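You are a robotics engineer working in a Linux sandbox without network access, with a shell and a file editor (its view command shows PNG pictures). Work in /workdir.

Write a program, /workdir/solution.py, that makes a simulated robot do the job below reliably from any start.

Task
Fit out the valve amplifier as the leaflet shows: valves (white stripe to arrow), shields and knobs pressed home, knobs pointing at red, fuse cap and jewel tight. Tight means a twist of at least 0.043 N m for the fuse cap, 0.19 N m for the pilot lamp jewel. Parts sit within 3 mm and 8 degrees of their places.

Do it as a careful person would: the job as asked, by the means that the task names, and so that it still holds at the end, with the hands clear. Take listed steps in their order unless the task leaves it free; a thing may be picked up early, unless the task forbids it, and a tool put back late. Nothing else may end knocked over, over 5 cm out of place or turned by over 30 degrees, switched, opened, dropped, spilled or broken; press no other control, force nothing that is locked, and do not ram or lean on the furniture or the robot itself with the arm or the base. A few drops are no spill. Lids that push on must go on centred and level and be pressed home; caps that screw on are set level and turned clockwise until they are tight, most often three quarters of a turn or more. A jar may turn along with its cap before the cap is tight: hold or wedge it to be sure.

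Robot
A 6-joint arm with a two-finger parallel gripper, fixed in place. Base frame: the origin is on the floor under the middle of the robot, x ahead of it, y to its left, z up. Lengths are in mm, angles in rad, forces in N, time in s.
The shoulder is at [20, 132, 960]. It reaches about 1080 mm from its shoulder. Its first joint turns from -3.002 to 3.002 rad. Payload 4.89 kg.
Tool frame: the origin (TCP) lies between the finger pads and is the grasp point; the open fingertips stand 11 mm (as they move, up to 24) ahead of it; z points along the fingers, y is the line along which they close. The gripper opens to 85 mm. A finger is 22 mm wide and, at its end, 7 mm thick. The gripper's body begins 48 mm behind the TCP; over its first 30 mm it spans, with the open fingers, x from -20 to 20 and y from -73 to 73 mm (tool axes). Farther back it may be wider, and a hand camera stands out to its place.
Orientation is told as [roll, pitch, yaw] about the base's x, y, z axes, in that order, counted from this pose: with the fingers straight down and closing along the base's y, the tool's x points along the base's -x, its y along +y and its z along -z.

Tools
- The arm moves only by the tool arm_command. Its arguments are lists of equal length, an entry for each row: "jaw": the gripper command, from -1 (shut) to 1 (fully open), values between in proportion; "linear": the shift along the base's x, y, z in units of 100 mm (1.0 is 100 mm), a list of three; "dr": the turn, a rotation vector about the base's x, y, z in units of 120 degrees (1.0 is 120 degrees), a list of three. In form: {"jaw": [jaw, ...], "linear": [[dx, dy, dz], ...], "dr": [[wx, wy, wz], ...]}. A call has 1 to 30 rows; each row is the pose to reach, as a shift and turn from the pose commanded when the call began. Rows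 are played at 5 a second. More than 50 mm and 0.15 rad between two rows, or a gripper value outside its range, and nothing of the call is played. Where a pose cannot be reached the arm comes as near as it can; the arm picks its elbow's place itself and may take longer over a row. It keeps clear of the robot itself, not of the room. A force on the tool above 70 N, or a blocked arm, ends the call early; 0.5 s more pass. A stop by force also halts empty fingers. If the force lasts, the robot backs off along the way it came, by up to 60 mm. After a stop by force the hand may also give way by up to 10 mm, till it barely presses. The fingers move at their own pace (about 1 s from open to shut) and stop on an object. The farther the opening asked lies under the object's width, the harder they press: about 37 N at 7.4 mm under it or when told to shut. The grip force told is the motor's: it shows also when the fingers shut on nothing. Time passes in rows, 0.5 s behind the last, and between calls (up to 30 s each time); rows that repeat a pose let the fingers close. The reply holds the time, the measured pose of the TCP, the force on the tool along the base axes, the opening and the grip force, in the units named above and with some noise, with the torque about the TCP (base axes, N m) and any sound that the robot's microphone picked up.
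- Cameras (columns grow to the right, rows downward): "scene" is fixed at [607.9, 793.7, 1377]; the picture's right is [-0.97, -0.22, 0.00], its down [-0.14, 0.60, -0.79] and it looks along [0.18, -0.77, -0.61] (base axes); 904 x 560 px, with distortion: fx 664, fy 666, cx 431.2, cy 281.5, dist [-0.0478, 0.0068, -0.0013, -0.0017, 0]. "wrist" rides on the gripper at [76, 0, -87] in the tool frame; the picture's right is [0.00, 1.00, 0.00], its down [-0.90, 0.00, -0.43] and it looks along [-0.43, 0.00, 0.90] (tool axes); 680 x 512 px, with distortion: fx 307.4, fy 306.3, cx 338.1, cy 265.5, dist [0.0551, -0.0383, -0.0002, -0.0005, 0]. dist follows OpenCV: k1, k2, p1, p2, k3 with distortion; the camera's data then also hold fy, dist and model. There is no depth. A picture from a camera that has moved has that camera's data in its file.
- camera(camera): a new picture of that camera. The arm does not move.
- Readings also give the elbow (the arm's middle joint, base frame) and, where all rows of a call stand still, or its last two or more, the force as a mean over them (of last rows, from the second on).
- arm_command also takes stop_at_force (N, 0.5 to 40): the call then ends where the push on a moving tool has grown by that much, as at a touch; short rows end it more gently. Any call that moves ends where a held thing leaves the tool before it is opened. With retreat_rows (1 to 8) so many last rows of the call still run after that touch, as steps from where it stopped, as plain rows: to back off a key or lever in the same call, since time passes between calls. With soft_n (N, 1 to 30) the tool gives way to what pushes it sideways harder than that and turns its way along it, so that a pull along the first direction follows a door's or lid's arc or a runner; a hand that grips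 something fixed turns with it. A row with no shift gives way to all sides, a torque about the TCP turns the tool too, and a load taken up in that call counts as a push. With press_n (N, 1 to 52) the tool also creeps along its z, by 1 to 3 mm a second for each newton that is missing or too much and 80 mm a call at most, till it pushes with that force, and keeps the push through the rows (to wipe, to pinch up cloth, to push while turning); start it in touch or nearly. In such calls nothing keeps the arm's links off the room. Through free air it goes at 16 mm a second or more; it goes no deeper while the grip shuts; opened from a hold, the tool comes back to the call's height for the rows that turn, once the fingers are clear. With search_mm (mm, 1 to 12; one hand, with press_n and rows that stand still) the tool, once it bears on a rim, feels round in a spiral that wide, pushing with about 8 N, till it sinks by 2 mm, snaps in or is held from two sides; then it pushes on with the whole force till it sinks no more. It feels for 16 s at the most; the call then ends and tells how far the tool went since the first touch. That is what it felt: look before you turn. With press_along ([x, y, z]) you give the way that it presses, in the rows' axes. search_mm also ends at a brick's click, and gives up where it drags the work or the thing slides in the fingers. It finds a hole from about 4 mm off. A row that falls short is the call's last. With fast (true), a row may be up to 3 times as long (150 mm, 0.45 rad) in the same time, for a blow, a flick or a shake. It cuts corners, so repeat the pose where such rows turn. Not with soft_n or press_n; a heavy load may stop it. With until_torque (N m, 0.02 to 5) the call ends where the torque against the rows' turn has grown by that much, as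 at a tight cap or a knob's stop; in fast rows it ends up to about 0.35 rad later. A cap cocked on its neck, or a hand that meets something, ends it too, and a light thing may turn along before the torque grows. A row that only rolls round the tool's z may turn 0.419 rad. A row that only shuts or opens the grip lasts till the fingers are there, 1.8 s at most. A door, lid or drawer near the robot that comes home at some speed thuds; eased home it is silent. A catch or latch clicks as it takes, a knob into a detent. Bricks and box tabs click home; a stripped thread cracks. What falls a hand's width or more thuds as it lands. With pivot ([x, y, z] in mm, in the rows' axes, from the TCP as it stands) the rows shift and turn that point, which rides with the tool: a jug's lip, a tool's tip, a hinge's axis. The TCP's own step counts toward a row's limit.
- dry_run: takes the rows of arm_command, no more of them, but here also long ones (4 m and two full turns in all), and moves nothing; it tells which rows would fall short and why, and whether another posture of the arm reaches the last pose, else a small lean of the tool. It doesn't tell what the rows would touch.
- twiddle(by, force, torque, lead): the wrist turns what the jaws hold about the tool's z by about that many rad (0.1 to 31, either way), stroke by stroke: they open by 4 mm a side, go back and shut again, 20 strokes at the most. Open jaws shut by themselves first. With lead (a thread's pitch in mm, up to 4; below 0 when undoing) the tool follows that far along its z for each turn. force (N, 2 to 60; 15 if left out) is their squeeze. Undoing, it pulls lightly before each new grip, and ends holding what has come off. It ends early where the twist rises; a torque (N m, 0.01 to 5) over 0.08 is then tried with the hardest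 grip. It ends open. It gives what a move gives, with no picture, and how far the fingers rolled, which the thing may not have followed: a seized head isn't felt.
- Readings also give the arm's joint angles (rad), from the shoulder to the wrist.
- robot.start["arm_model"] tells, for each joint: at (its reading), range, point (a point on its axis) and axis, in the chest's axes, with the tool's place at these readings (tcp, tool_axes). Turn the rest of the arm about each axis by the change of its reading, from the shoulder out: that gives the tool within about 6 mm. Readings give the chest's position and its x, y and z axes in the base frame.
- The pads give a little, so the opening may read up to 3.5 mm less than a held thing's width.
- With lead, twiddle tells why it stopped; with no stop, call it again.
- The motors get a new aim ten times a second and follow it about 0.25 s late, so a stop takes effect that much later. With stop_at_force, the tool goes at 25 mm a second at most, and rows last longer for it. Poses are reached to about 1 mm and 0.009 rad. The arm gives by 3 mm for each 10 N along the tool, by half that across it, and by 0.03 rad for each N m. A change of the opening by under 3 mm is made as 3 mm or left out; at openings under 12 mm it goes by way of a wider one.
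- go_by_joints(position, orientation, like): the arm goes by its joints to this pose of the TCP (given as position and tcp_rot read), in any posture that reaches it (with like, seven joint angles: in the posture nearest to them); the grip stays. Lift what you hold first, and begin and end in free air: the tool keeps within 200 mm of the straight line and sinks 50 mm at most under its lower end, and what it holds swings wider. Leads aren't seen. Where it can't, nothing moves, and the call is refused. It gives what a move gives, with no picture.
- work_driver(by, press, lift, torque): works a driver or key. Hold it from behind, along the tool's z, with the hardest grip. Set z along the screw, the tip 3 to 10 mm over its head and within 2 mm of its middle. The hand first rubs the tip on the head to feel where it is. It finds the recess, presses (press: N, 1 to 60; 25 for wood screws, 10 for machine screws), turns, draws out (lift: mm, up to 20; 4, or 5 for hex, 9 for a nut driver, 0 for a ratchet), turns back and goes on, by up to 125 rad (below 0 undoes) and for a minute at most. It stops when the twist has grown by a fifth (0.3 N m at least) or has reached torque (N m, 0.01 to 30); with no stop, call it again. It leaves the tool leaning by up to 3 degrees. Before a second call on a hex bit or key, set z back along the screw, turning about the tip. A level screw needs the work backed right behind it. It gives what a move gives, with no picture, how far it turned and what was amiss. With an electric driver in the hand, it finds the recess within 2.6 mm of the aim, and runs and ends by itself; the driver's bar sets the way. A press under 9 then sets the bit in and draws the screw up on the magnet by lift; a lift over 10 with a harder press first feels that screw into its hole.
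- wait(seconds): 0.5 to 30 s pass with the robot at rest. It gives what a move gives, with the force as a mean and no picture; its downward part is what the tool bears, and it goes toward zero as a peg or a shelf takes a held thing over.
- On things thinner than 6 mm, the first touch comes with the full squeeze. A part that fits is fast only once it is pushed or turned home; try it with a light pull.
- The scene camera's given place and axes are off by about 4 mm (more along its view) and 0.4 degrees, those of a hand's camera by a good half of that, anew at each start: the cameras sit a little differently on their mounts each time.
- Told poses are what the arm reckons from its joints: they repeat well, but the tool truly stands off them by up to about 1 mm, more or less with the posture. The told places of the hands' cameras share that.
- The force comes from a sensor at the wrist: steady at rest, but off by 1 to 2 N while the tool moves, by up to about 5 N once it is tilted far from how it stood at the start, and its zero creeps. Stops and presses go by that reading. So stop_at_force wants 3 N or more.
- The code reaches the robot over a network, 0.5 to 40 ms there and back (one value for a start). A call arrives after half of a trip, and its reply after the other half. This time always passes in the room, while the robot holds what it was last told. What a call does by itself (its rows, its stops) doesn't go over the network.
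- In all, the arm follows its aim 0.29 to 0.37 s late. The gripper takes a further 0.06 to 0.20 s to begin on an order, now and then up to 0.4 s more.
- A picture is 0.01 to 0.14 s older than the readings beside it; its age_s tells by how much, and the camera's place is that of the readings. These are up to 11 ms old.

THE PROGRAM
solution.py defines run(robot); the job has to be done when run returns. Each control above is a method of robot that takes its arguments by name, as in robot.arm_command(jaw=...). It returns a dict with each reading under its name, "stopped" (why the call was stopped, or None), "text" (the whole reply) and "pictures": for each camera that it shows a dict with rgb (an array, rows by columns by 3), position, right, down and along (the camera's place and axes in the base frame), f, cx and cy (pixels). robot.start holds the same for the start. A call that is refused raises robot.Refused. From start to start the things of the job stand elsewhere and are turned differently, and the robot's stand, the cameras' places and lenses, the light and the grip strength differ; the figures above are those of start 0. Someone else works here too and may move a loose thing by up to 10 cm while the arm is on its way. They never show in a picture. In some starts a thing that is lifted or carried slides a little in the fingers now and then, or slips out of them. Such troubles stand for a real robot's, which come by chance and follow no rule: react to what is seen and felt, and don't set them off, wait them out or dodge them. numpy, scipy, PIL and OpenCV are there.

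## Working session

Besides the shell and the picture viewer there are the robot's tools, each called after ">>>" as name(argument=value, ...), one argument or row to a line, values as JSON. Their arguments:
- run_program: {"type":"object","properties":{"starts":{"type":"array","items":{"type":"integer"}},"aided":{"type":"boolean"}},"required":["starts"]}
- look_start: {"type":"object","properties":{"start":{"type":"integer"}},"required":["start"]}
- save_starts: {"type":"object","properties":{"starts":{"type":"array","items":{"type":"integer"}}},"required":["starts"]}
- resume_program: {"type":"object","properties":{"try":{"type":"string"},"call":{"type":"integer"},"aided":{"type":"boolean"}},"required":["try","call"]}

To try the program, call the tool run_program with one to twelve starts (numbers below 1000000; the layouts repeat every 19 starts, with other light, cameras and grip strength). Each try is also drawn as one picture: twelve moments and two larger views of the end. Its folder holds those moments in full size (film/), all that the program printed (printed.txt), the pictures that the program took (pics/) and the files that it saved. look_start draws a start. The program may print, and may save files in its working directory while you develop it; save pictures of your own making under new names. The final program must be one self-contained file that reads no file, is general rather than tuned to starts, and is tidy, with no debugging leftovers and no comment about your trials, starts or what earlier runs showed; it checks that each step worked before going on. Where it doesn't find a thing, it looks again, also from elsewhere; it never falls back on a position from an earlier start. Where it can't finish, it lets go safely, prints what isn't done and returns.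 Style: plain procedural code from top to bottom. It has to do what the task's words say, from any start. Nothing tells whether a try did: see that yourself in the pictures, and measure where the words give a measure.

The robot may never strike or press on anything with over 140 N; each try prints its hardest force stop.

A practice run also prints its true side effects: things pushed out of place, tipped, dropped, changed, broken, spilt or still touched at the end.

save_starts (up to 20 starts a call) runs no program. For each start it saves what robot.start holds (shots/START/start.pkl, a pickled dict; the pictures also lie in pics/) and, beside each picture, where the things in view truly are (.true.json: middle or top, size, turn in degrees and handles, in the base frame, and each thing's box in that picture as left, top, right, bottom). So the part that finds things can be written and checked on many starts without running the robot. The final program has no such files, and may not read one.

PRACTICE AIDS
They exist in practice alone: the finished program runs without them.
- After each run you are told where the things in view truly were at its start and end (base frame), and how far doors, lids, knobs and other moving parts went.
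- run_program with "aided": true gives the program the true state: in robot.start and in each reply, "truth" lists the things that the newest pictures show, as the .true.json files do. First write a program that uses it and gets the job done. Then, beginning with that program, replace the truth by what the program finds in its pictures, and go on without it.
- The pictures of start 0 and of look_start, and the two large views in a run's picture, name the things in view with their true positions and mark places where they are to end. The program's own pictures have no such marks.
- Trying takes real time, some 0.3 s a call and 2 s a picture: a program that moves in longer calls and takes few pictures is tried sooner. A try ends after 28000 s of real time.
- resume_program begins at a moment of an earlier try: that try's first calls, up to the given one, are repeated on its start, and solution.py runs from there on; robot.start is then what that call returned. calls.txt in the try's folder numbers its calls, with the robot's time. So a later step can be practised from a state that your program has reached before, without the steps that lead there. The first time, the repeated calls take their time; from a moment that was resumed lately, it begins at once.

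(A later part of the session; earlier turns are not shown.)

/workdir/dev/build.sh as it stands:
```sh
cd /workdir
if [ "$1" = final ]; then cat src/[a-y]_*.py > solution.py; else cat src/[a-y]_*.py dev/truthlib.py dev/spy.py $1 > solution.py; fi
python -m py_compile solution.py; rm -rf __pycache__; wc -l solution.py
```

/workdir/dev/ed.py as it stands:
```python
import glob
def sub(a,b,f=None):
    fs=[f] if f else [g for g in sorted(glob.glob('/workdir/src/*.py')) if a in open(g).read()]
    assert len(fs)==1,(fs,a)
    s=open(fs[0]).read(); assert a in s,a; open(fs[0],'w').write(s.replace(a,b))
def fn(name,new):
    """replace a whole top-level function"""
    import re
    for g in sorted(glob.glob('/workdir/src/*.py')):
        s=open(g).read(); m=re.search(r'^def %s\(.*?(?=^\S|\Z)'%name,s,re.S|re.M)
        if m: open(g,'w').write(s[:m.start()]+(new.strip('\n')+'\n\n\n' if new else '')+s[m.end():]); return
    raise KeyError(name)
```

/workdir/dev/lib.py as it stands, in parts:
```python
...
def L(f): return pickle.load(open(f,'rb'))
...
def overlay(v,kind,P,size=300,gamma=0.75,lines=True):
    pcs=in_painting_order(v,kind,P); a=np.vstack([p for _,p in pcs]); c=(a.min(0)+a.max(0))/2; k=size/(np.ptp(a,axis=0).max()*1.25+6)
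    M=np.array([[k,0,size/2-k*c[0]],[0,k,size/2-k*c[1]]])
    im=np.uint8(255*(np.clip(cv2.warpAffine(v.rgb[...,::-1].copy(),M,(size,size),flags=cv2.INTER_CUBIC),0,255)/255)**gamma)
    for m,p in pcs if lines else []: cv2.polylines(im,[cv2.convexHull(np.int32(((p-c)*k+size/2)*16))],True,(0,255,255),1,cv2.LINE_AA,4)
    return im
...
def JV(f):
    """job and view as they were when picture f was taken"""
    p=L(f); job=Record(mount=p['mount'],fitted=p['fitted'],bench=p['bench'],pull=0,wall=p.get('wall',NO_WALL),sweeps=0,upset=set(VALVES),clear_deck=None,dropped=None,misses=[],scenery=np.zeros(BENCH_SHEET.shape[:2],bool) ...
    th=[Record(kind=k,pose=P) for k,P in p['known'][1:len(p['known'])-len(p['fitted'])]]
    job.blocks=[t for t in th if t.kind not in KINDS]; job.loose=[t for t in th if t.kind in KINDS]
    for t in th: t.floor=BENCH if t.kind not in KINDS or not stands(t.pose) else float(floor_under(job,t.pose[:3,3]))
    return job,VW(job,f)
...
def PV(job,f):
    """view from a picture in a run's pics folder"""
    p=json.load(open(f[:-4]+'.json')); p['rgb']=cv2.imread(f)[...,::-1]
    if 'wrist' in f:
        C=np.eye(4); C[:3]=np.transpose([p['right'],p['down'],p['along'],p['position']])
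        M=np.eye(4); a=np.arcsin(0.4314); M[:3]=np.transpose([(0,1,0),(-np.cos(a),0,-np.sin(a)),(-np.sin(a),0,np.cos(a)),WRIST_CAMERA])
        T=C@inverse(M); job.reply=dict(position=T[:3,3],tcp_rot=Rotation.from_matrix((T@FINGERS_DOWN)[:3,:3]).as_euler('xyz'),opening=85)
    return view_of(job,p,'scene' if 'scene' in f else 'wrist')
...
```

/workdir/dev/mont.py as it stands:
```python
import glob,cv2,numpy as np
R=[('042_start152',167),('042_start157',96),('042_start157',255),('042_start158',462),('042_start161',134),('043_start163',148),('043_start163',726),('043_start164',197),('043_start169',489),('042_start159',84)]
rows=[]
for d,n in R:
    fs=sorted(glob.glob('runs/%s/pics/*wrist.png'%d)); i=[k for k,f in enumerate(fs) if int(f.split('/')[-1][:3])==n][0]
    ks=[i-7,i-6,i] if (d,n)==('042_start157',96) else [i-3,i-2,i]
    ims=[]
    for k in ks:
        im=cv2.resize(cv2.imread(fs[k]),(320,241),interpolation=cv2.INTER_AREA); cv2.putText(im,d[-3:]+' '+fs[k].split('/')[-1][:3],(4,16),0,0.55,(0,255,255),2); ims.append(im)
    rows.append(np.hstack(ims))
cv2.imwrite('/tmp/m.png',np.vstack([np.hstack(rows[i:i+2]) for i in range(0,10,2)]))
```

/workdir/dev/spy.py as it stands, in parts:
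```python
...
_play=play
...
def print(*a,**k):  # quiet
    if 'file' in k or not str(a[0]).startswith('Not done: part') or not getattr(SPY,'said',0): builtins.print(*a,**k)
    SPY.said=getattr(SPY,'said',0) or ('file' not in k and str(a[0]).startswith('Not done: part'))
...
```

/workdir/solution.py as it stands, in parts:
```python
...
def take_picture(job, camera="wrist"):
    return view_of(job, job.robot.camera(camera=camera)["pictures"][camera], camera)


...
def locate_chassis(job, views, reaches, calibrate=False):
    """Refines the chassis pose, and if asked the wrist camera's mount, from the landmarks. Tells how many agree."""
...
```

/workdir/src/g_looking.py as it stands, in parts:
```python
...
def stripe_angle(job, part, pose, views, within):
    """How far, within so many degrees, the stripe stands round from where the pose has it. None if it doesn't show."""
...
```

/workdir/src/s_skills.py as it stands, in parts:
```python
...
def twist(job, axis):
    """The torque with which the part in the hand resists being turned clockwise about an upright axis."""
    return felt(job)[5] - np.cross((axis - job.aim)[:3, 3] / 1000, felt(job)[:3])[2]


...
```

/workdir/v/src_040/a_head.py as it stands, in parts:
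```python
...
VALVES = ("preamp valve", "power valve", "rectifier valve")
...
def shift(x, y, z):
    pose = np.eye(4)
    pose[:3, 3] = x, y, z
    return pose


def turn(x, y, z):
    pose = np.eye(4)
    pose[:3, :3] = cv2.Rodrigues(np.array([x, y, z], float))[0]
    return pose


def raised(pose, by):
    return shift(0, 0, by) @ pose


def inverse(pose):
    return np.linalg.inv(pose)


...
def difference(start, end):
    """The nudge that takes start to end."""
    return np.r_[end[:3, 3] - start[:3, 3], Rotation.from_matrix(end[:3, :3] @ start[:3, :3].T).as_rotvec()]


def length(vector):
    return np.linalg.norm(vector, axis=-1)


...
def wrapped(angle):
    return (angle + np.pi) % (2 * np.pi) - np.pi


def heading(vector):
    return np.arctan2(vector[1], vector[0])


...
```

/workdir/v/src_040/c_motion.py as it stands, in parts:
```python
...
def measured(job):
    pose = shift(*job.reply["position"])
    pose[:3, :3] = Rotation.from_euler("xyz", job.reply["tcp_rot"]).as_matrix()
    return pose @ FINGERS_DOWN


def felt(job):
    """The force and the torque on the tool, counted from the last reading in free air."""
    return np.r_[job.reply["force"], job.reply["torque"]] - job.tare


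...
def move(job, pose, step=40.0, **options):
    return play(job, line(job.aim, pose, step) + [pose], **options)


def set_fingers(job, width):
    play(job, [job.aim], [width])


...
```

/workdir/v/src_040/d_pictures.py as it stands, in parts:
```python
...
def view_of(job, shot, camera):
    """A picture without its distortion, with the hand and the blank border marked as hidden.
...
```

```bash
cd /workdir && cat >> dev/capresume.py <<'EOF'
    print([t for t in robot.camera(camera="wrist")['truth'] if 'cap' in t['name']])
    move(job, _AT[0]); move(job, job.aim); job.tare = job.tare + felt(job); set_fingers(job, 0); move(job, job.aim)
    axis = _AT[1]; out = []
    for sense, n in ((1, 14), (-1, 18)):
        for k in range(n):
            p = axis @ turn(0, 0, 0.012 * sense) @ inverse(axis) @ job.aim
            _play(job, [p, p]); job.aim = p
            y = [t['yaw'] for t in robot.camera(camera="wrist")['truth'] if 'cap' in t['name']] if k % 3 == 1 else ''
            out.append('%.2f%s' % (twist(job, axis), y))
        out.append('|')
    print(*out)
    set_fingers(job, 30); move(job, raised(job.aim, 30))
_AT = []
_lg = let_go
def let_go(job):
    _AT[:] = [measured(job), shift(*(job.aim @ inverse(job.held.grasp))[:3, 3])]; _lg(job)
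EOF
sh dev/build.sh dev/capresume.py
```

```text
1941 solution.py
```

>>> resume_program(
  try="044_start500108",
  call=331,
  aided=true,
)

```text
start 500108: the program ran to its end; ended at 849 s after 88 calls; force stops 0; side effects: none; picture: runs/048_start500108/film.png
truly, at the start (base frame, mm): amplifier chassis middle [897.0, 35.0, 801.0], turned 81.0 degrees; mains fuse middle [620.0, 49.0, 760.0], turned -93.0 degrees; preamp valve middle [717.0, 195.0, 781.0], turned -70.0 degrees; preamp valve middle [702.0, 16.0, 781.0], turned -130.0 degrees; valve shield middle [661.0, -116.0, 773.0], turned -114.0 degrees; valve shield middle [680.0, -188.0, 773.0], turned -52.0 degrees; power valve middle [778.0, 304.0, 755.0], turned -30.0 degrees; power valve middle [707.0, 75.0, 790.0], turned -55.0 degrees; rectifier valve middle [712.0, 135.0, 797.0], turned -120.0 degrees; fuse cap middle [610.0, -34.0, 748.0], turned 85.0 degrees; pilot lamp jewel middle [725.0, -130.0, 748.0], turned -78.0 degrees; pointer knob middle [735.0, 381.0, 748.0], turned -93.0 degrees; pointer knob middle [621.0, 196.0, 748.0], turned 107.0 degrees; pointer knob middle [638.0, 128.0, 748.0], turned -101.0 degrees
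truly, at the end (base frame, mm): amplifier chassis middle [897.0, 35.0, 801.0], turned 81.0 degrees; preamp valve middle [876.0, -108.0, 821.0], turned 81.0 degrees; preamp valve middle [887.0, -39.0, 821.0], turned 81.0 degrees; valve shield middle [886.0, -39.0, 829.0], turned 178.0 degrees; valve shield middle [875.0, -108.0, 829.0], turned -42.0 degrees; power valve middle [907.0, 94.0, 830.0], turned 81.0 degrees; power valve middle [897.0, 30.0, 830.0], turned 81.0 degrees; rectifier valve middle [917.0, 168.0, 838.0], turned 87.0 degrees; fuse cap middle [977.0, 159.0, 816.0], turned 98.0 degrees; pilot lamp jewel middle [725.0, -130.0, 748.0], turned -78.0 degrees; pointer knob middle [735.0, 381.0, 748.0], turned -93.0 degrees; pointer knob middle [621.0, 196.0, 748.0], turned 107.0 degrees; pointer knob middle [638.0, 128.0, 748.0], turned -101.0 degrees; leaflet middle [1158.0, 67.0, 963.0], turned -89.0 degrees; valve block middle [712.0, 135.0, 750.0], turned -95.0 degrees; white patch plug middle [824.0, 426.0, 747.0], turned -90.0 degrees
True
['fuse cap [977.0, 159.0, 816.0] y94.0 t0']
[{'name': 'fuse cap', 'centre': [977.0, 159.0, 816.0], 'size': [19.0, 19.0, 16.0], 'yaw': 94.0, 'tilt': 0, 'foot_top_z': [808.0, 824.0]}]
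-0.09 -0.09[96.0] -0.08 -0.08 -0.08[99.0] -0.07 -0.07 -0.07[101.0] -0.06 -0.05 -0.05[104.0] -0.05 -0.04 -0.05[106.0] | 0.03 0.02[106.0] 0.04 0.01 -0.01[105.0] -0.01 0.03 0.03[104.0] 0.02 0.07 0.07[102.0] 0.07 0.07 0.03[101.0] 0.07 0.07 0.07[99.0] 0.08 |
```

```bash
cd /workdir && cp v/solution_040.py solution.py; d=$(ls -d runs/048*); grep TWIST $d/log.txt
```

```text
TWIST -0.069 -> 0.180 need 0.143 True
```

```bash
cd /workdir && grep -l "held" dev/t7*.py dev/t6*.py | tr '\n' ' '; cat dev/lib.py | cut -c1-220; cat $(grep -l "stripe_angle" dev/t7*.py dev/t6*.py | head -1) | cut -c1-250
```

```text
dev/t72.py dev/t61.py dev/t63.py dev/t65.py dev/t67.py dev/t68.py import glob,json,pickle,sys,time
sys.path.insert(0,'/workdir/dev')
from mont import mont
for _f in sorted(glob.glob('/workdir/src/[a-y]_*.py'))+['/workdir/dev/truthlib.py']: exec(compile(open(_f).read(),_f,'exec'))
np.set_printoptions(suppress=True,precision=2,linewidth=200)
def shot_truth(s):
    T=json.load(open(f'/workdir/shots/{s%19}/pics/000_scene.true.json')); return T['things'] if isinstance(T,dict) else T
def L(f): return pickle.load(open(f,'rb'))
def LP(f):
    p=L(f)
    if p['rgb'].ndim<3: p['rgb']=cv2.imdecode(p['rgb'],1)
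    return p
def VW(job,f):
    p=LP(f); T=p['tool']
    job.reply=dict(position=T[:3,3],tcp_rot=Rotation.from_matrix((T@FINGERS_DOWN)[:3,:3]).as_euler('xyz'),opening=p['opening'])
    v=view_of(job,p,'scene' if 'scene' in f else 'wrist'); v.truth=p['truth']; v.tool=T; v.held=p['held']; v.file=f
    return v
RUNS={int(d.split('start')[1]):d for d in sorted(glob.glob('/workdir/runs/009_*')+glob.glob('/workdir/runs/010_*'))}
def overlay(v,kind,P,size=300,gamma=0.75,lines=True):
    pcs=in_painting_order(v,kind,P); a=np.vstack([p for _,p in pcs]); c=(a.min(0)+a.max(0))/2; k=size/(np.ptp(a,axis=0).max()*1.25+6)
    M=np.array([[k,0,size/2-k*c[0]],[0,k,size/2-k*c[1]]])
    im=np.uint8(255*(np.clip(cv2.warpAffine(v.rgb[...,::-1].copy(),M,(size,size),flags=cv2.INTER_CUBIC),0,255)/255)**gamma)
    for m,p in pcs if lines else []: cv2.polylines(im,[cv2.convexHull(np.int32(((p-c)*k+size/2)*16))],True,(0,255,255),1,cv2.LINE_AA,4)
    return im
DBG=[]
def JOB(s):
    job=Record(fitted=[],dropped=None,misses=[],wall=NO_WALL,upset=set(VALVES),scenery=np.zeros(BENCH_SHEET.shape[:2],bool)); job.chassis,job.mount=L(RUNS[s]+'/cal.pkl'); job.bench=bench_frame(job)
    th=[Record(kind=k,pose=P,floor=f) for k,P,f in L(RUNS[s]+'/found.pkl')]; job.blocks=th[:2]; job.loose=th[2:]
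    job.off=job.chassis[:3,3]-true_pose(shot_truth(s)[0])[:3,3]
    return job
import os
def JV(f):
    """job and view as they were when picture f was taken"""
    p=L(f); job=Record(mount=p['mount'],fitted=p['fitted'],bench=p['bench'],pull=0,wall=p.get('wall',NO_WALL),sweeps=0,upset=set(VALVES),clear_deck=None,dropped=None,misses=[],scenery=np.zeros(BENCH_SHEET.shape[:2],bool)
    th=[Record(kind=k,pose=P) for k,P in p['known'][1:len(p['known'])-len(p['fitted'])]]
    job.blocks=[t for t in th if t.kind not in KINDS]; job.loose=[t for t in th if t.kind in KINDS]
    for t in th: t.floor=BENCH if t.kind not in KINDS or not stands(t.pose) else float(floor_under(job,t.pose[:3,3]))
    return job,VW(job,f)
def surveys(d):
    """(job, six views) for each survey of a run"""
    fs=sorted(glob.glob(d+'/s[0-9]*.pkl')); i=0
    while i<len(fs):
        if 'survey' in fs[i]:
            n=11 if 'scene' in fs[i-1] or 'wrist' in fs[i-1] else 9
            if i+n>=len(fs): break
            job,_=JV(fs[i+n]); job.blocks=[]; job.loose=[]; job.mat=np.zeros(BENCH_SHEET.shape[:2],bool)
            yield job,[VW(job,f) for f in fs[i:i+n]]; i+=n
        else: i+=1
def PV(job,f):
    """view from a picture in a run's pics folder"""
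    p=json.load(open(f[:-4]+'.json')); p['rgb']=cv2.imread(f)[...,::-1]
    if 'wrist' in f:
        C=np.eye(4); C[:3]=np.transpose([p['right'],p['down'],p['along'],p['position']])
        M=np.eye(4); a=np.arcsin(0.4314); M[:3]=np.transpose([(0,1,0),(-np.cos(a),0,-np.sin(a)),(-np.sin(a),0,np.cos(a)),WRIST_CAMERA])
        T=C@inverse(M); job.reply=dict(position=T[:3,3],tcp_rot=Rotation.from_matrix((T@FINGERS_DOWN)[:3,:3]).as_euler('xyz'),opening=85)
    return view_of(job,p,'scene' if 'scene' in f else 'wrist')
def cerr(P,s):
    if P is None: return None
    d=difference(true_pose(shot_truth(s)[0]),P); return np.r_[d[:2],np.degrees(d[5])].round(1)
```

```bash
cd /workdir/dev && cat > mont.py.chk <<'EOF'
EOF
rm mont.py.chk; head -3 mont.py; sed -i 's/^from mont import mont$//' lib.py; cat > t77.py <<'EOF'
from lib import *
R=[]
for f in sorted(glob.glob('/workdir/runs/0[2-4]*/s*held.pkl')+glob.glob('/workdir/runs/0[2-4]*/s*wrist.pkl')):
    p=L(f)
    if not p.get('held') or p['held'][0] not in VALVES or 'known' not in p: continue
    job,v=JV(f); kind,grasp=p['held']; job.chassis=p['known'][0][1]; P=v.tool@inverse(grasp)
    T=[t for t in v.truth if t['name']==kind and t['centre'][2]>845 and length(np.subtract(t['centre'][:2],P[:2,3]))<15]
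    if not T: continue
    e=np.degrees(wrapped(np.radians(T[0]['yaw'])-heading(P[:,0])))
    part=Record(kind=kind)
    r=[stripe_angle(job,part,P,[v],w) for w in (13,25)]
    R.append((f.split('/')[3],kind[:4],e,T[0]['tilt'],*[np.nan if a is None else np.degrees(a) for a in r]))
pickle.dump(R,open('/tmp/rolls.pkl','wb'))
A=np.array([r[2:] for r in R],float); K=np.array([r[1] for r in R])
for k in set(K):
    a=A[K==k]; ok=np.isfinite(a[:,2]); sm=ok&(abs(a[:,0])<2.5)
    print(k,len(a),'seen',ok.sum(),'noise %.1f'%np.std(a[sm,2]-a[sm,0]),'bias %.1f'%np.mean(a[sm,2]-a[sm,0]),'false>5: %d >6: %d'%((abs(a[sm,2])>5).sum(),(abs(a[sm,2])>6).sum()))
for r in R:
    if abs(r[2])>4 or abs(r[4])>6: print(r[0],r[1],'true %.1f tilt %d meas %.1f %.1f'%r[2:])
EOF
OMP_NUM_THREADS=1 python3 t77.py
```

```text
import glob,cv2,numpy as np
R=[('042_start152',167),('042_start157',96),('042_start157',255),('042_start158',462),('042_start161',134),('043_start163',148),('043_start163',726),('043_start164',197),('043_start169',489),('042_start159',84)]
rows=[]
prea 169 seen 146 noise 1.4 bias -0.3 false>5: 1 >6: 0
rect 87 seen 76 noise 2.2 bias -0.3 false>5: 3 >6: 2
powe 153 seen 121 noise 1.4 bias -0.3 false>5: 0 >6: 0
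020_start33 rect true -0.3 tilt 5 meas -9.0 -9.0
020_start38 prea true 4.0 tilt 1 meas 3.2 3.2
020_start43 prea true 4.1 tilt 1 meas 4.5 4.5
020_start45 prea true 5.2 tilt 0 meas nan nan
020_start54 prea true 4.1 tilt 0 meas 2.7 2.7
020_start55 rect true 0.4 tilt 4 meas -8.4 -8.4
023_start61 prea true -4.1 tilt 0 meas -3.3 -3.3
025_start76 prea true -3.4 tilt 0 meas -6.1 -6.1
025_start78 powe true -4.4 tilt 2 meas nan nan
025_start78 powe true -4.5 tilt 0 meas -4.9 -4.9
026_start57 powe true 5.3 tilt 0 meas 5.2 5.2
027_start76 prea true -4.5 tilt 0 meas -6.6 -6.6
030_start121 powe true 8.4 tilt 0 meas nan nan
032_start121 prea true 5.5 tilt 2 meas nan nan
032_start38 prea true -3.2 tilt 0 meas -6.0 -6.0
033_start33 powe true -4.6 tilt 0 meas -5.8 -5.8
037_start45 powe true -4.6 tilt 0 meas nan nan
038_start64 prea true -4.1 tilt 0 meas nan nan
045_start500108 prea true -8.4 tilt 2 meas -6.9 -6.9
```

```bash
cd /workdir && python3 - <<'EOF'
import glob,cv2,numpy as np,json
ims=[]
for d in ('044_start500108','045_start500108'):
    for f in sorted(glob.glob('runs/%s/pics/*wrist.png'%d)):
        p=json.load(open(f[:-3]+'json'))['position']
        if np.hypot(p[0]-985,p[1]-158)<40 and 960<p[2]<1010:
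            print(f,p); im=cv2.imread(f)[130:370,220:460]; im=np.uint8(255*(im/255)**0.65); ims.append(cv2.resize(im,None,fx=2,fy=2,interpolation=cv2.INTER_CUBIC))
cv2.imwrite('/tmp/m.png',np.hstack(ims))
EOF
```

```text
Traceback (most recent call last):
  File "<stdin>", line 8, in <module>
ValueError: need at least one array to concatenate
```

View /tmp/m.png

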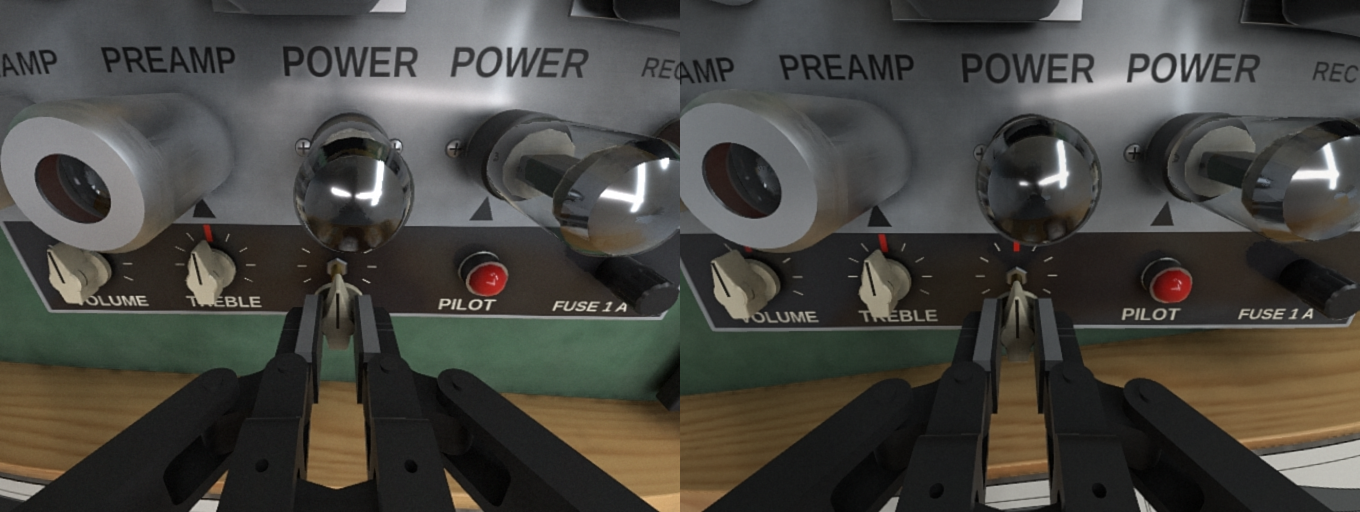

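```bash
cd /workdir/dev && cat > t78.py <<'EOF'
from lib import *
d='/workdir/runs/044_start500108'
C=[l.split() for l in open(d+'/calls.txt')]; c=[i for i,l in enumerate(C) if l[3]=='camera']
n=[k for k,(a,b) in enumerate(zip(c,c[1:])) if b-a-1==18][0]
print(C[c[n]],' '.join('%.1f'%(float(C[i][1])-float(C[i-1][1])) for i in range(c[n]+1,c[n+1])))
f=sorted(glob.glob(d+'/pics/*.png'))[2+n]
job,v0=JV('/workdir/runs/045_start500108/s072wrist.pkl'); p=L(v0.file); job.chassis=p['known'][0][1]; grasp=p['held'][1]
v=PV(job,f); T=measured(job); job.reply['opening']=38; p2=json.load(open(f[:-4]+'.json')); p2['rgb']=cv2.imread(f)[...,::-1]; v=view_of(job,p2,'wrist')
print(difference(T,v0.tool),[stripe_angle(job,Record(),t@inverse(grasp),[w],13) for t,w in ((T,v),(v0.tool,v0))])
cv2.imwrite('/tmp/m.png',np.hstack([overlay(w,'rectifier valve',t@inverse(grasp),420,0.6,l) for t,w in ((T,v),(v0.tool,v0)) for l in (False,)]+[overlay(v,'rectifier valve',T@inverse(grasp),420,0.6,True)]))
EOF
OMP_NUM_THREADS=1 python3 t78.py
```

```text
['266', '569.7', 's', 'camera'] 1.0 2.3 2.2 1.6 3.7 1.4 3.4 1.7 1.5 1.3 1.2 3.4 1.8 1.7 1.5 5.7 4.8 1.0
[-0.24 -0.4   0.29 -0.    0.   -0.  ] [None, np.float64(-0.010248815924021281)]
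```

View /tmp/m.png

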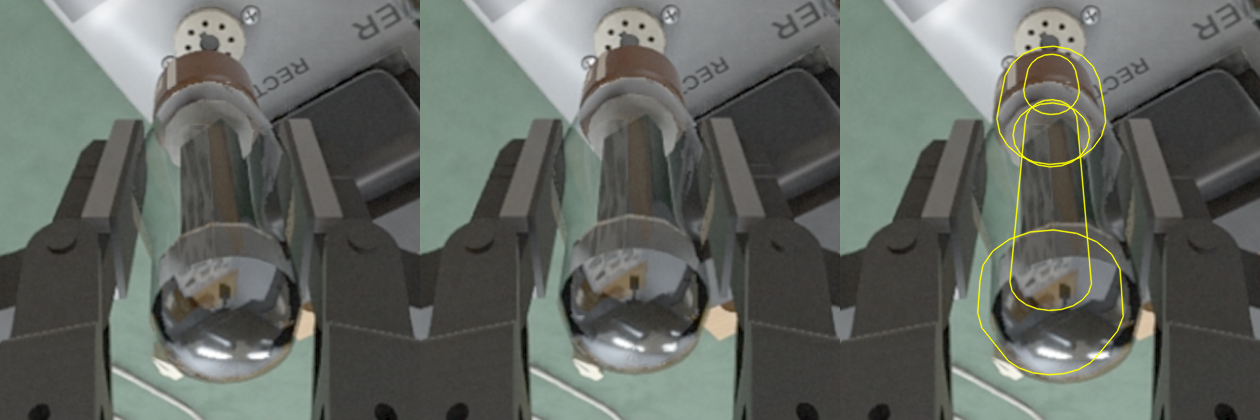

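```bash
cd /workdir/dev && cat > e29.py <<'EOF'
from ed import *
fn('check_aim','''
def check_aim(job):
    """Looks where the chassis is now, and whether a valve has rolled in the fingers.

    Seen so steeply, a roll counts only in part: least for the bulbous rectifier, whose lean looks much the same.
    """
    part, view = job.held, take_picture(job)
    locate_chassis(job, [view], (4,))
    if part.kind in VALVES:
        roll = stripe_angle(job, part, measured(job) @ inverse(part.grasp), [view], 13) or 0
        part.grasp = turn(0, 0, -roll * (0.5 if part.kind == "rectifier valve" else 0.7)) @ part.grasp
''')
EOF
python3 e29.py && cd .. && sh dev/build.sh final && python3 dev/lint.py && cp solution.py v/solution_049.py && cp -r src v/src_049 && diff v/solution_040.py solution.py | grep -c '^[<>]'
```

```text
1808 solution.py
unused ['run']
run unused set() undefined {'refusal'} shadows set()
long []
nodoc ['shift', 'turn', 'measured', 'look_from']
21
```

>>> run_program(
  starts=[171,172,173,174,175,176,177,178,179],
)

```text
start 171: the program ran to its end; ended at 1107 s after 487 calls; force stops 0; side effects: none; picture: runs/049_start171/film.png
truly, at the start (base frame, mm): amplifier chassis middle [856.0, 202.0, 801.0], turned 87.0 degrees; mains fuse middle [686.0, 50.0, 760.0], turned -84.0 degrees; preamp valve middle [706.0, 303.0, 781.0], turned -66.0 degrees; preamp valve middle [705.0, 123.0, 781.0], turned -126.0 degrees; valve shield middle [794.0, -62.0, 773.0], turned -118.0 degrees; valve shield middle [680.0, -184.0, 773.0], turned -76.0 degrees; power valve middle [707.0, 363.0, 790.0], turned -106.0 degrees; power valve middle [705.0, 183.0, 790.0], turned -51.0 degrees; rectifier valve middle [706.0, 243.0, 797.0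], turned -116.0 degrees; fuse cap middle [639.0, 144.0, 748.0], turned -155.0 degrees; pilot lamp jewel middle [618.0, -61.0, 748.0], turned -74.0 degrees; pointer knob middle [640.0, 361.0, 748.0], turned -46.0 degrees; pointer knob middle [634.0, 288.0, 748.0], turned -139.0 degrees; pointer knob middle [641.0, 206.0, 748.0], turned -16.0 degrees; fuse block middle [686.0, 50.0, 748.0], turned -84.0 degrees
truly, at the end (base frame, mm): amplifier chassis middle [856.0, 202.0, 801.0], turned 87.0 degrees; preamp valve middle [853.0, 127.0, 821.0], turned 87.0 degrees; valve shield middle [853.0, 127.0, 829.0], turned -15.0 degrees; valve shield middle [850.0, 57.0, 829.0], turned -58.0 degrees; power valve middle [857.0, 197.0, 830.0], turned 88.0 degrees; power valve middle [860.0, 262.0, 830.0], turned 88.0 degrees; rectifier valve middle [863.0, 337.0, 837.0], turned 88.0 degrees; fuse cap middle [923.0, 334.0, 816.0], turned -158.0 degrees; pilot lamp jewel middle [919.0, 264.0, 807.0], turned -48.0 degrees; pointer knob middle [910.0, 124.0, 807.0], turned 87.0 degrees; pointer knob middle [907.0, 59.0, 807.0], turned 87.0 degrees; pointer knob middle [913.0, 189.0, 807.0], turned 87.0 degrees; valve block middle [706.0, 243.0, 750.0], turned -91.0 degrees; fuse block middle [686.0, 50.0, 748.0], turned -84.0 degrees; white patch lead middle [705.0, 550.0, 743.0]

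start 172: the program ran to its end; ended at 1076 s after 482 calls; force stops 0; side effects: none; picture: runs/049_start172/film.png
truly, at the start (base frame, mm): amplifier chassis middle [950.0, 146.0, 801.0], turned -95.0 degrees; mains fuse middle [679.0, 206.0, 760.0], turned -71.0 degrees; preamp valve middle [785.0, 322.0, 781.0], turned -63.0 degrees; preamp valve middle [792.0, 142.0, 781.0], turned -123.0 degrees; valve shield middle [772.0, 67.0, 773.0], turned 38.0 degrees; valve shield middle [781.0, -57.0, 773.0], turned 89.0 degrees; power valve middle [817.0, 496.0, 755.0], turned 130.0 degrees; power valve middle [790.0, 202.0, 790.0], turned -48.0 degrees; rectifier valve middle [788.0, 262.0, 797.0], turned -113.0 degrees; fuse cap middle [682.0, 121.0, 748.0], turned -175.0 degrees; pilot lamp jewel middle [675.0, -17.0, 748.0], turned -2.0 degrees; pointer knob middle [701.0, 436.0, 748.0], turned -48.0 degrees; pointer knob middle [678.0, 355.0, 748.0], turned -105.0 degrees; pointer knob middle [684.0, 276.0, 748.0], turned -21.0 degrees; fuse block middle [679.0, 206.0, 748.0], turned -71.0 degrees
truly, at the end (base frame, mm): amplifier chassis middle [950.0, 146.0, 801.0], turned -95.0 degrees; preamp valve middle [964.0, 290.0, 821.0], turned -95.0 degrees; preamp valve middle [958.0, 221.0, 821.0], turned -97.0 degrees; valve shield middle [957.0, 221.0, 829.0], turned 73.0 degrees; valve shield middle [964.0, 290.0, 829.0], turned 113.0 degrees; power valve middle [945.0, 86.0, 830.0], turned -96.0 degrees; power valve middle [951.0, 151.0, 830.0], turned -95.0 degrees; rectifier valve middle [938.0, 12.0, 837.0], turned -95.0 degrees; fuse cap middle [878.0, 17.0, 816.0], turned 169.0 degrees; pilot lamp jewel middle [884.0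, 87.0, 807.0], turned 11.0 degrees; pointer knob middle [907.0, 291.0, 807.0], turned -93.0 degrees; pointer knob middle [900.0, 226.0, 807.0], turned -95.0 degrees; pointer knob middle [894.0, 161.0, 807.0], turned -96.0 degrees; fuse block middle [679.0, 206.0, 748.0], turned -71.0 degrees; valve block middle [788.0, 262.0, 750.0], turned -88.0 degrees

start 173: the program ran to its end; ended at 1071 s after 483 calls; force stops 0; side effects: none; picture: runs/049_start173/film.png
truly, at the start (base frame, mm): amplifier chassis middle [902.0, 35.0, 801.0], turned -85.0 degrees; mains fuse middle [619.0, 42.0, 760.0], turned -93.0 degrees; preamp valve middle [703.0, 168.0, 781.0], turned -64.0 degrees; preamp valve middle [706.0, -12.0, 781.0], turned -124.0 degrees; valve shield middle [751.0, -160.0, 773.0], turned -80.0 degrees; valve shield middle [800.0, -226.0, 773.0], turned 25.0 degrees; power valve middle [742.0, 331.0, 755.0], turned 23.0 degrees; power valve middle [705.0, 48.0, 790.0], turned -49.0 degrees; rectifier valve middle [704.0, 108.0, 797.0], turned -114.0 degrees; fuse cap middle [636.0, -102.0, 748.0], turned 26.0 degrees; pilot lamp jewel middle [748.0, -78.0, 748.0], turned -103.0 degrees; pointer knob middle [632.0, 298.0, 748.0], turned 147.0 degrees; pointer knob middle [625.0, 175.0, 748.0], turned -144.0 degrees; pointer knob middle [622.0, 119.0, 748.0], turned -2.0 degrees; fuse block middle [619.0, 42.0, 748.0], turned -93.0 degrees
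truly, at the end (base frame, mm): amplifier chassis middle [902.0, 35.0, 801.0], turned -85.0 degrees; preamp valve middle [895.0, 110.0, 821.0], turned -84.0 degrees; preamp valve middle [889.0, 179.0, 821.0], turned -84.0 degrees; valve shield middle [895.0, 110.0, 829.0], turned -135.0 degrees; valve shield middle [888.0, 179.0, 829.0], turned 54.0 degrees; power valve middle [908.0, -25.0, 830.0], turned -85.0 degrees; power valve middle [902.0, 40.0, 830.0], turned -84.0 degrees; rectifier valve middle [915.0, -99.0, 837.0], turned -85.0 degrees; fuse cap middle [855.0, -105.0, 816.0], turned 41.0 degrees; pilot lamp jewel middle [848.0, -35.0, 806.0], turned -88.0 degrees; pointer knob middle [844.0, 40.0, 807.0], turned -85.0 degrees; pointer knob middle [832.0, 169.0, 807.0], turned -85.0 degrees; pointer knob middle [838.0, 104.0, 807.0], turned -87.0 degrees; fuse block middle [619.0, 42.0, 748.0], turned -93.0 degrees; valve block middle [704.0, 108.0, 750.0], turned -89.0 degrees

start 174: the program ran to its end; ended at 1058 s after 479 calls; force stops 0; side effects: none; picture: runs/049_start174/film.png
truly, at the start (base frame, mm): amplifier chassis middle [752.0, -364.0, 801.0], turned -135.0 degrees; mains fuse middle [539.0, -194.0, 760.0], turned -143.0 degrees; preamp valve middle [772.0, -175.0, 773.0], turned -76.0 degrees; preamp valve middle [591.0, -310.0, 781.0], turned -167.0 degrees; valve shield middle [498.0, -324.0, 773.0], turned -157.0 degrees; valve shield middle [549.0, -583.0, 773.0], turned 171.0 degrees; power valve middle [821.0, -70.0, 755.0], turned -38.0 degrees; power valve middle [631.0, -265.0, 790.0], turned -92.0 degrees; rectifier valve middle [671.0, -220.0, 797.0], turned -157.0 degrees; fuse cap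 middle [476.0, -400.0, 748.0], turned -126.0 degrees; pilot lamp jewel middle [416.0, -347.0, 748.0], turned -14.0 degrees; pointer knob middle [681.0, -56.0, 748.0], turned 120.0 degrees; pointer knob middle [641.0, -111.0, 748.0], turned -165.0 degrees; pointer knob middle [582.0, -143.0, 748.0], turned -87.0 degrees; fuse block middle [539.0, -194.0, 748.0], turned -143.0 degrees; valve block middle [671.0, -220.0, 750.0], turned -132.0 degrees
truly, at the end (base frame, mm): amplifier chassis middle [752.0, -364.0, 801.0], turned -135.0 degrees; preamp valve middle [805.0, -311.0, 821.0], turned -136.0 degrees; preamp valve middle [855.0, -262.0, 821.0], turned -137.0 degrees; valve shield middle [805.0, -311.0, 829.0], turned -73.0 degrees; valve shield middle [855.0, -262.0, 829.0], turned -158.0 degrees; power valve middle [709.0, -406.0, 830.0], turned -136.0 degrees; power valve middle [756.0, -360.0, 830.0], turned -135.0 degrees; rectifier valve middle [655.0, -458.0, 837.0], turned -134.0 degrees; fuse cap middle [614.0, -416.0, 816.0], turned -122.0 degrees; pilot lamp jewel middle [663.0, -366.0, 807.0], turned 5.0 degrees; pointer knob middle [719.0, -316.0, 807.0], turned -136.0 degrees; pointer knob middle [765.0, -270.0, 807.0], turned -137.0 degrees; pointer knob middle [811.0, -224.0, 807.0], turned -133.0 degrees; fuse block middle [539.0, -195.0, 748.0], turned -143.0 degrees; valve block middle [671.0, -220.0, 750.0], turned -132.0 degrees

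start 175: the program ran to its end; ended at 958 s after 438 calls; force stops 0; side effects: none; picture: runs/049_start175/film.png
truly, at the start (base frame, mm): amplifier chassis middle [811.0, 227.0, 801.0], turned -87.0 degrees; mains fuse middle [588.0, 245.0, 760.0], turned -90.0 degrees; preamp valve middle [662.0, 380.0, 781.0], turned -65.0 degrees; preamp valve middle [662.0, 200.0, 781.0], turned -125.0 degrees; valve shield middle [647.0, 114.0, 773.0], turned -95.0 degrees; valve shield middle [783.0, -86.0, 773.0], turned -99.0 degrees; power valve middle [662.0, 440.0, 790.0], turned -105.0 degrees; power valve middle [662.0, 260.0, 790.0], turned -50.0 degrees; rectifier valve middle [662.0, 320.0, 797.0], turned -115.0 degrees; fuse cap middle [609.0, 65.0, 748.0], turned -89.0 degrees; pilot lamp jewel middle [716.0, -18.0, 748.0], turned 80.0 degrees; pointer knob middle [651.0, 506.0, 748.0], turned 126.0 degrees; pointer knob middle [585.0, 349.0, 748.0], turned -116.0 degrees; pointer knob middle [605.0, 298.0, 748.0], turned 10.0 degrees
truly, at the end (base frame, mm): amplifier chassis middle [811.0, 227.0, 801.0], turned -87.0 degrees; preamp valve middle [803.0, 372.0, 821.0], turned -87.0 degrees; valve shield middle [803.0, 372.0, 829.0], turned -78.0 degrees; valve shield middle [807.0, 302.0, 829.0], turned -5.0 degrees; power valve middle [811.0, 232.0, 830.0], turned -86.0 degrees; power valve middle [814.0, 167.0, 830.0], turned -86.0 degrees; rectifier valve middle [818.0, 92.0, 837.0], turned -86.0 degrees; fuse cap middle [758.0, 89.0, 816.0], turned -86.0 degrees; pilot lamp jewel middle [754.0, 159.0, 807.0], turned 131.0 degrees; pointer knob middle [750.0, 299.0, 807.0], turned -86.0 degrees; pointer knob middle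 [746.0, 364.0, 807.0], turned -87.0 degrees; pointer knob middle [753.0, 234.0, 807.0], turned -88.0 degrees; fuse block middle [588.0, 245.0, 748.0], turned -90.0 degrees; valve block middle [662.0, 320.0, 750.0], turned -90.0 degrees

start 176: the program ran to its end; ended at 1097 s after 477 calls; force stops 0; side effects: none; picture: runs/049_start176/film.png
truly, at the start (base frame, mm): amplifier chassis middle [843.0, -137.0, 801.0], turned 81.0 degrees; mains fuse middle [600.0, -222.0, 760.0], turned -85.0 degrees; preamp valve middle [662.0, 30.0, 781.0], turned -65.0 degrees; preamp valve middle [662.0, -150.0, 781.0], turned -125.0 degrees; valve shield middle [676.0, -270.0, 773.0], turned -61.0 degrees; valve shield middle [685.0, -379.0, 773.0], turned 81.0 degrees; power valve middle [823.0, 145.0, 755.0], turned -173.0 degrees; power valve middle [662.0, -90.0, 790.0], turned -50.0 degrees; rectifier valve middle [662.0, -30.0, 797.0], turned -115.0 degrees; fuse cap middle [617.0, -288.0, 748.0], turned -70.0 degrees; pilot lamp jewel middle [592.0, -359.0, 748.0], turned 111.0 degrees; pointer knob middle [688.0, 173.0, 748.0], turned -4.0 degrees; pointer knob middle [593.0, 69.0, 748.0], turned 49.0 degrees; pointer knob middle [589.0, -94.0, 748.0], turned 5.0 degrees; valve block middle [662.0, -30.0, 750.0], turned -90.0 degrees; fuse block middle [600.0, -222.0, 748.0], turned -85.0 degrees
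truly, at the end (base frame, mm): amplifier chassis middle [843.0, -137.0, 801.0], turned 81.0 degrees; preamp valve middle [822.0, -281.0, 821.0], turned 81.0 degrees; preamp valve middle [832.0, -211.0, 821.0], turned 81.0 degrees; valve shield middle [832.0, -211.0, 829.0], turned -116.0 degrees; valve shield middle [821.0, -281.0, 829.0], turned 103.0 degrees; power valve middle [853.0, -78.0, 830.0], turned 80.0 degrees; power valve middle [843.0, -142.0, 830.0], turned 81.0 degrees; rectifier valve middle [864.0, -4.0, 837.0], turned 81.0 degrees; fuse cap middle [923.0, -13.0, 816.0], turned -58.0 degrees; pilot lamp jewel middle [912.0, -82.0, 806.0], turned 142.0 degrees; pointer knob middle [898.0, -156.0, 807.0], turned 81.0 degrees; pointer knob middle [879.0, -284.0, 807.0], turned 81.0 degrees; pointer knob middle [889.0, -220.0, 807.0], turned 80.0 degrees; valve block middle [662.0, -30.0, 750.0], turned -90.0 degrees; fuse block middle [600.0, -222.0, 748.0], turned -85.0 degrees

start 177: the program ran to its end; ended at 1056 s after 478 calls; force stops 0; side effects: none; picture: runs/049_start177/film.png
truly, at the start (base frame, mm): amplifier chassis middle [927.0, 247.0, 801.0], turned -88.0 degrees; mains fuse middle [624.0, 211.0, 760.0], turned -88.0 degrees; preamp valve middle [712.0, 380.0, 781.0], turned -65.0 degrees; preamp valve middle [712.0, 200.0, 781.0], turned -125.0 degrees; valve shield middle [661.0, 84.0, 773.0], turned 115.0 degrees; valve shield middle [735.0, 99.0, 773.0], turned -177.0 degrees; power valve middle [783.0, 304.0, 755.0], turned -151.0 degrees; power valve middle [712.0, 260.0, 790.0], turned -50.0 degrees; rectifier valve middle [712.0, 320.0, 797.0], turned -115.0 degrees; fuse cap middle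 [618.0, 21.0, 748.0], turned -16.0 degrees; pilot lamp jewel middle [684.0, 139.0, 748.0], turned -113.0 degrees; pointer knob middle [783.0, 542.0, 748.0], turned 44.0 degrees; pointer knob middle [652.0, 468.0, 748.0], turned 21.0 degrees; pointer knob middle [639.0, 392.0, 748.0], turned -36.0 degrees
truly, at the end (base frame, mm): amplifier chassis middle [927.0, 247.0, 801.0], turned -88.0 degrees; preamp valve middle [923.0, 392.0, 821.0], turned -89.0 degrees; preamp valve middle [925.0, 322.0, 821.0], turned -90.0 degrees; valve shield middle [924.0, 322.0, 829.0], turned 156.0 degrees; valve shield middle [922.0, 392.0, 829.0], turned -146.0 degrees; power valve middle [929.0, 187.0, 830.0], turned -89.0 degrees; power valve middle [927.0, 252.0, 830.0], turned -88.0 degrees; rectifier valve middle [930.0, 112.0, 837.0], turned -90.0 degrees; fuse cap middle [870.0, 111.0, 816.0], turned -15.0 degrees; pilot lamp jewel middle [868.0, 181.0, 807.0], turned -157.0 degrees; pointer knob middle [867.0, 321.0, 807.0], turned -87.0 degrees; pointer knob middle [869.0, 256.0, 807.0], turned -88.0 degrees; pointer knob middle [865.0, 386.0, 807.0], turned -89.0 degrees; fuse block middle [624.0, 211.0, 748.0], turned -88.0 degrees; valve block middle [712.0, 320.0, 750.0], turned -90.0 degrees

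start 178: the program ran to its end; ended at 1428 s after 659 calls; force stops 0; side effects: none; picture: runs/049_start178/film.png
truly, at the start (base frame, mm): amplifier chassis middle [918.0, 264.0, 801.0], turned 95.0 degrees; mains fuse middle [696.0, 181.0, 760.0], turned -83.0 degrees; preamp valve middle [762.0, 330.0, 781.0], turned -65.0 degrees; preamp valve middle [762.0, 150.0, 781.0], turned -125.0 degrees; valve shield middle [759.0, 50.0, 773.0], turned 117.0 degrees; valve shield middle [915.0, -33.0, 773.0], turned 89.0 degrees; power valve middle [669.0, 475.0, 755.0], turned 5.0 degrees; power valve middle [762.0, 210.0, 790.0], turned -50.0 degrees; rectifier valve middle [762.0, 270.0, 797.0], turned -115.0 degrees; fuse cap middle [710.0, 119.0, 748.0], turned -86.0 degrees; pilot lamp jewel middle [706.0, -37.0, 748.0], turned 55.0 degrees; pointer knob middle [767.0, 465.0, 748.0], turned 132.0 degrees; pointer knob middle [674.0, 376.0, 748.0], turned -147.0 degrees; pointer knob middle [678.0, 323.0, 748.0], turned -2.0 degrees
truly, at the end (base frame, mm): amplifier chassis middle [886.0, 259.0, 801.0], turned 94.0 degrees; preamp valve middle [891.0, 184.0, 821.0], turned 94.0 degrees; valve shield middle [891.0, 184.0, 829.0], turned 47.0 degrees; valve shield middle [895.0, 114.0, 829.0], turned 89.0 degrees; power valve middle [882.0, 319.0, 830.0], turned 93.0 degrees; power valve middle [887.0, 254.0, 830.0], turned 93.0 degrees; rectifier valve middle [878.0, 394.0, 837.0], turned 94.0 degrees; fuse cap middle [937.0, 397.0, 816.0], turned -68.0 degrees; pilot lamp jewel middle [942.0, 328.0, 807.0], turned 96.0 degrees; pointer knob middle [944.0, 252.0, 807.0], turned 95.0 degrees; pointer knob middle [952.0,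 123.0, 807.0], turned 89.0 degrees; fuse block middle [696.0, 181.0, 748.0], turned -83.0 degrees; valve block middle [758.0, 270.0, 750.0], turned -89.0 degrees

start 179: the program ran to its end; ended at 1052 s after 478 calls; force stops 0; side effects: none; picture: runs/049_start179/film.png
truly, at the start (base frame, mm): amplifier chassis middle [692.0, -544.0, 801.0], turned -144.0 degrees; mains fuse middle [491.0, -353.0, 760.0], turned -139.0 degrees; preamp valve middle [631.0, -305.0, 781.0], turned -110.0 degrees; preamp valve middle [441.0, -536.0, 774.0], turned -8.0 degrees; valve shield middle [397.0, -465.0, 773.0], turned -129.0 degrees; valve shield middle [334.0, -582.0, 773.0], turned 68.0 degrees; power valve middle [716.0, -174.0, 755.0], turned 60.0 degrees; power valve middle [546.0, -390.0, 790.0], turned -95.0 degrees; rectifier valve middle [588.0, -348.0, 797.0], turned -160.0 degrees; fuse cap middle [435.0, -386.0, 748.0], turned 72.0 degrees; pilot lamp jewel middle [365.0, -427.0, 748.0], turned 134.0 degrees; pointer knob middle [637.0, -205.0, 748.0], turned -121.0 degrees; pointer knob middle [567.0, -233.0, 748.0], turned 66.0 degrees; pointer knob middle [518.0, -278.0, 748.0], turned -67.0 degrees; valve block middle [588.0, -348.0, 750.0], turned -135.0 degrees; fuse block middle [491.0, -353.0, 748.0], turned -139.0 degrees
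truly, at the end (base frame, mm): amplifier chassis middle [692.0, -544.0, 801.0], turned -144.0 degrees; preamp valve middle [752.0, -500.0, 821.0], turned -143.0 degrees; preamp valve middle [809.0, -459.0, 821.0], turned -142.0 degrees; valve shield middle [809.0, -458.0, 829.0], turned -104.0 degrees; valve shield middle [752.0, -500.0, 829.0], turned 174.0 degrees; power valve middle [643.0, -580.0, 830.0], turned -143.0 degrees; power valve middle [696.0, -541.0, 830.0], turned -143.0 degrees; rectifier valve middle [583.0, -624.0, 837.0], turned -144.0 degrees; fuse cap middle [547.0, -575.0, 816.0], turned 109.0 degrees; pilot lamp jewel middle [604.0, -534.0, 807.0], turned 156.0 degrees; pointer knob middle [771.0, -415.0, 807.0], turned -145.0 degrees; pointer knob middle [666.0, -492.0, 807.0], turned -143.0 degrees; pointer knob middle [718.0, -453.0, 807.0], turned -143.0 degrees; valve block middle [588.0, -348.0, 750.0], turned -135.0 degrees; fuse block middle [491.0, -353.0, 748.0], turned -139.0 degrees; white patch lead middle [817.0, -109.0, 743.0]
```

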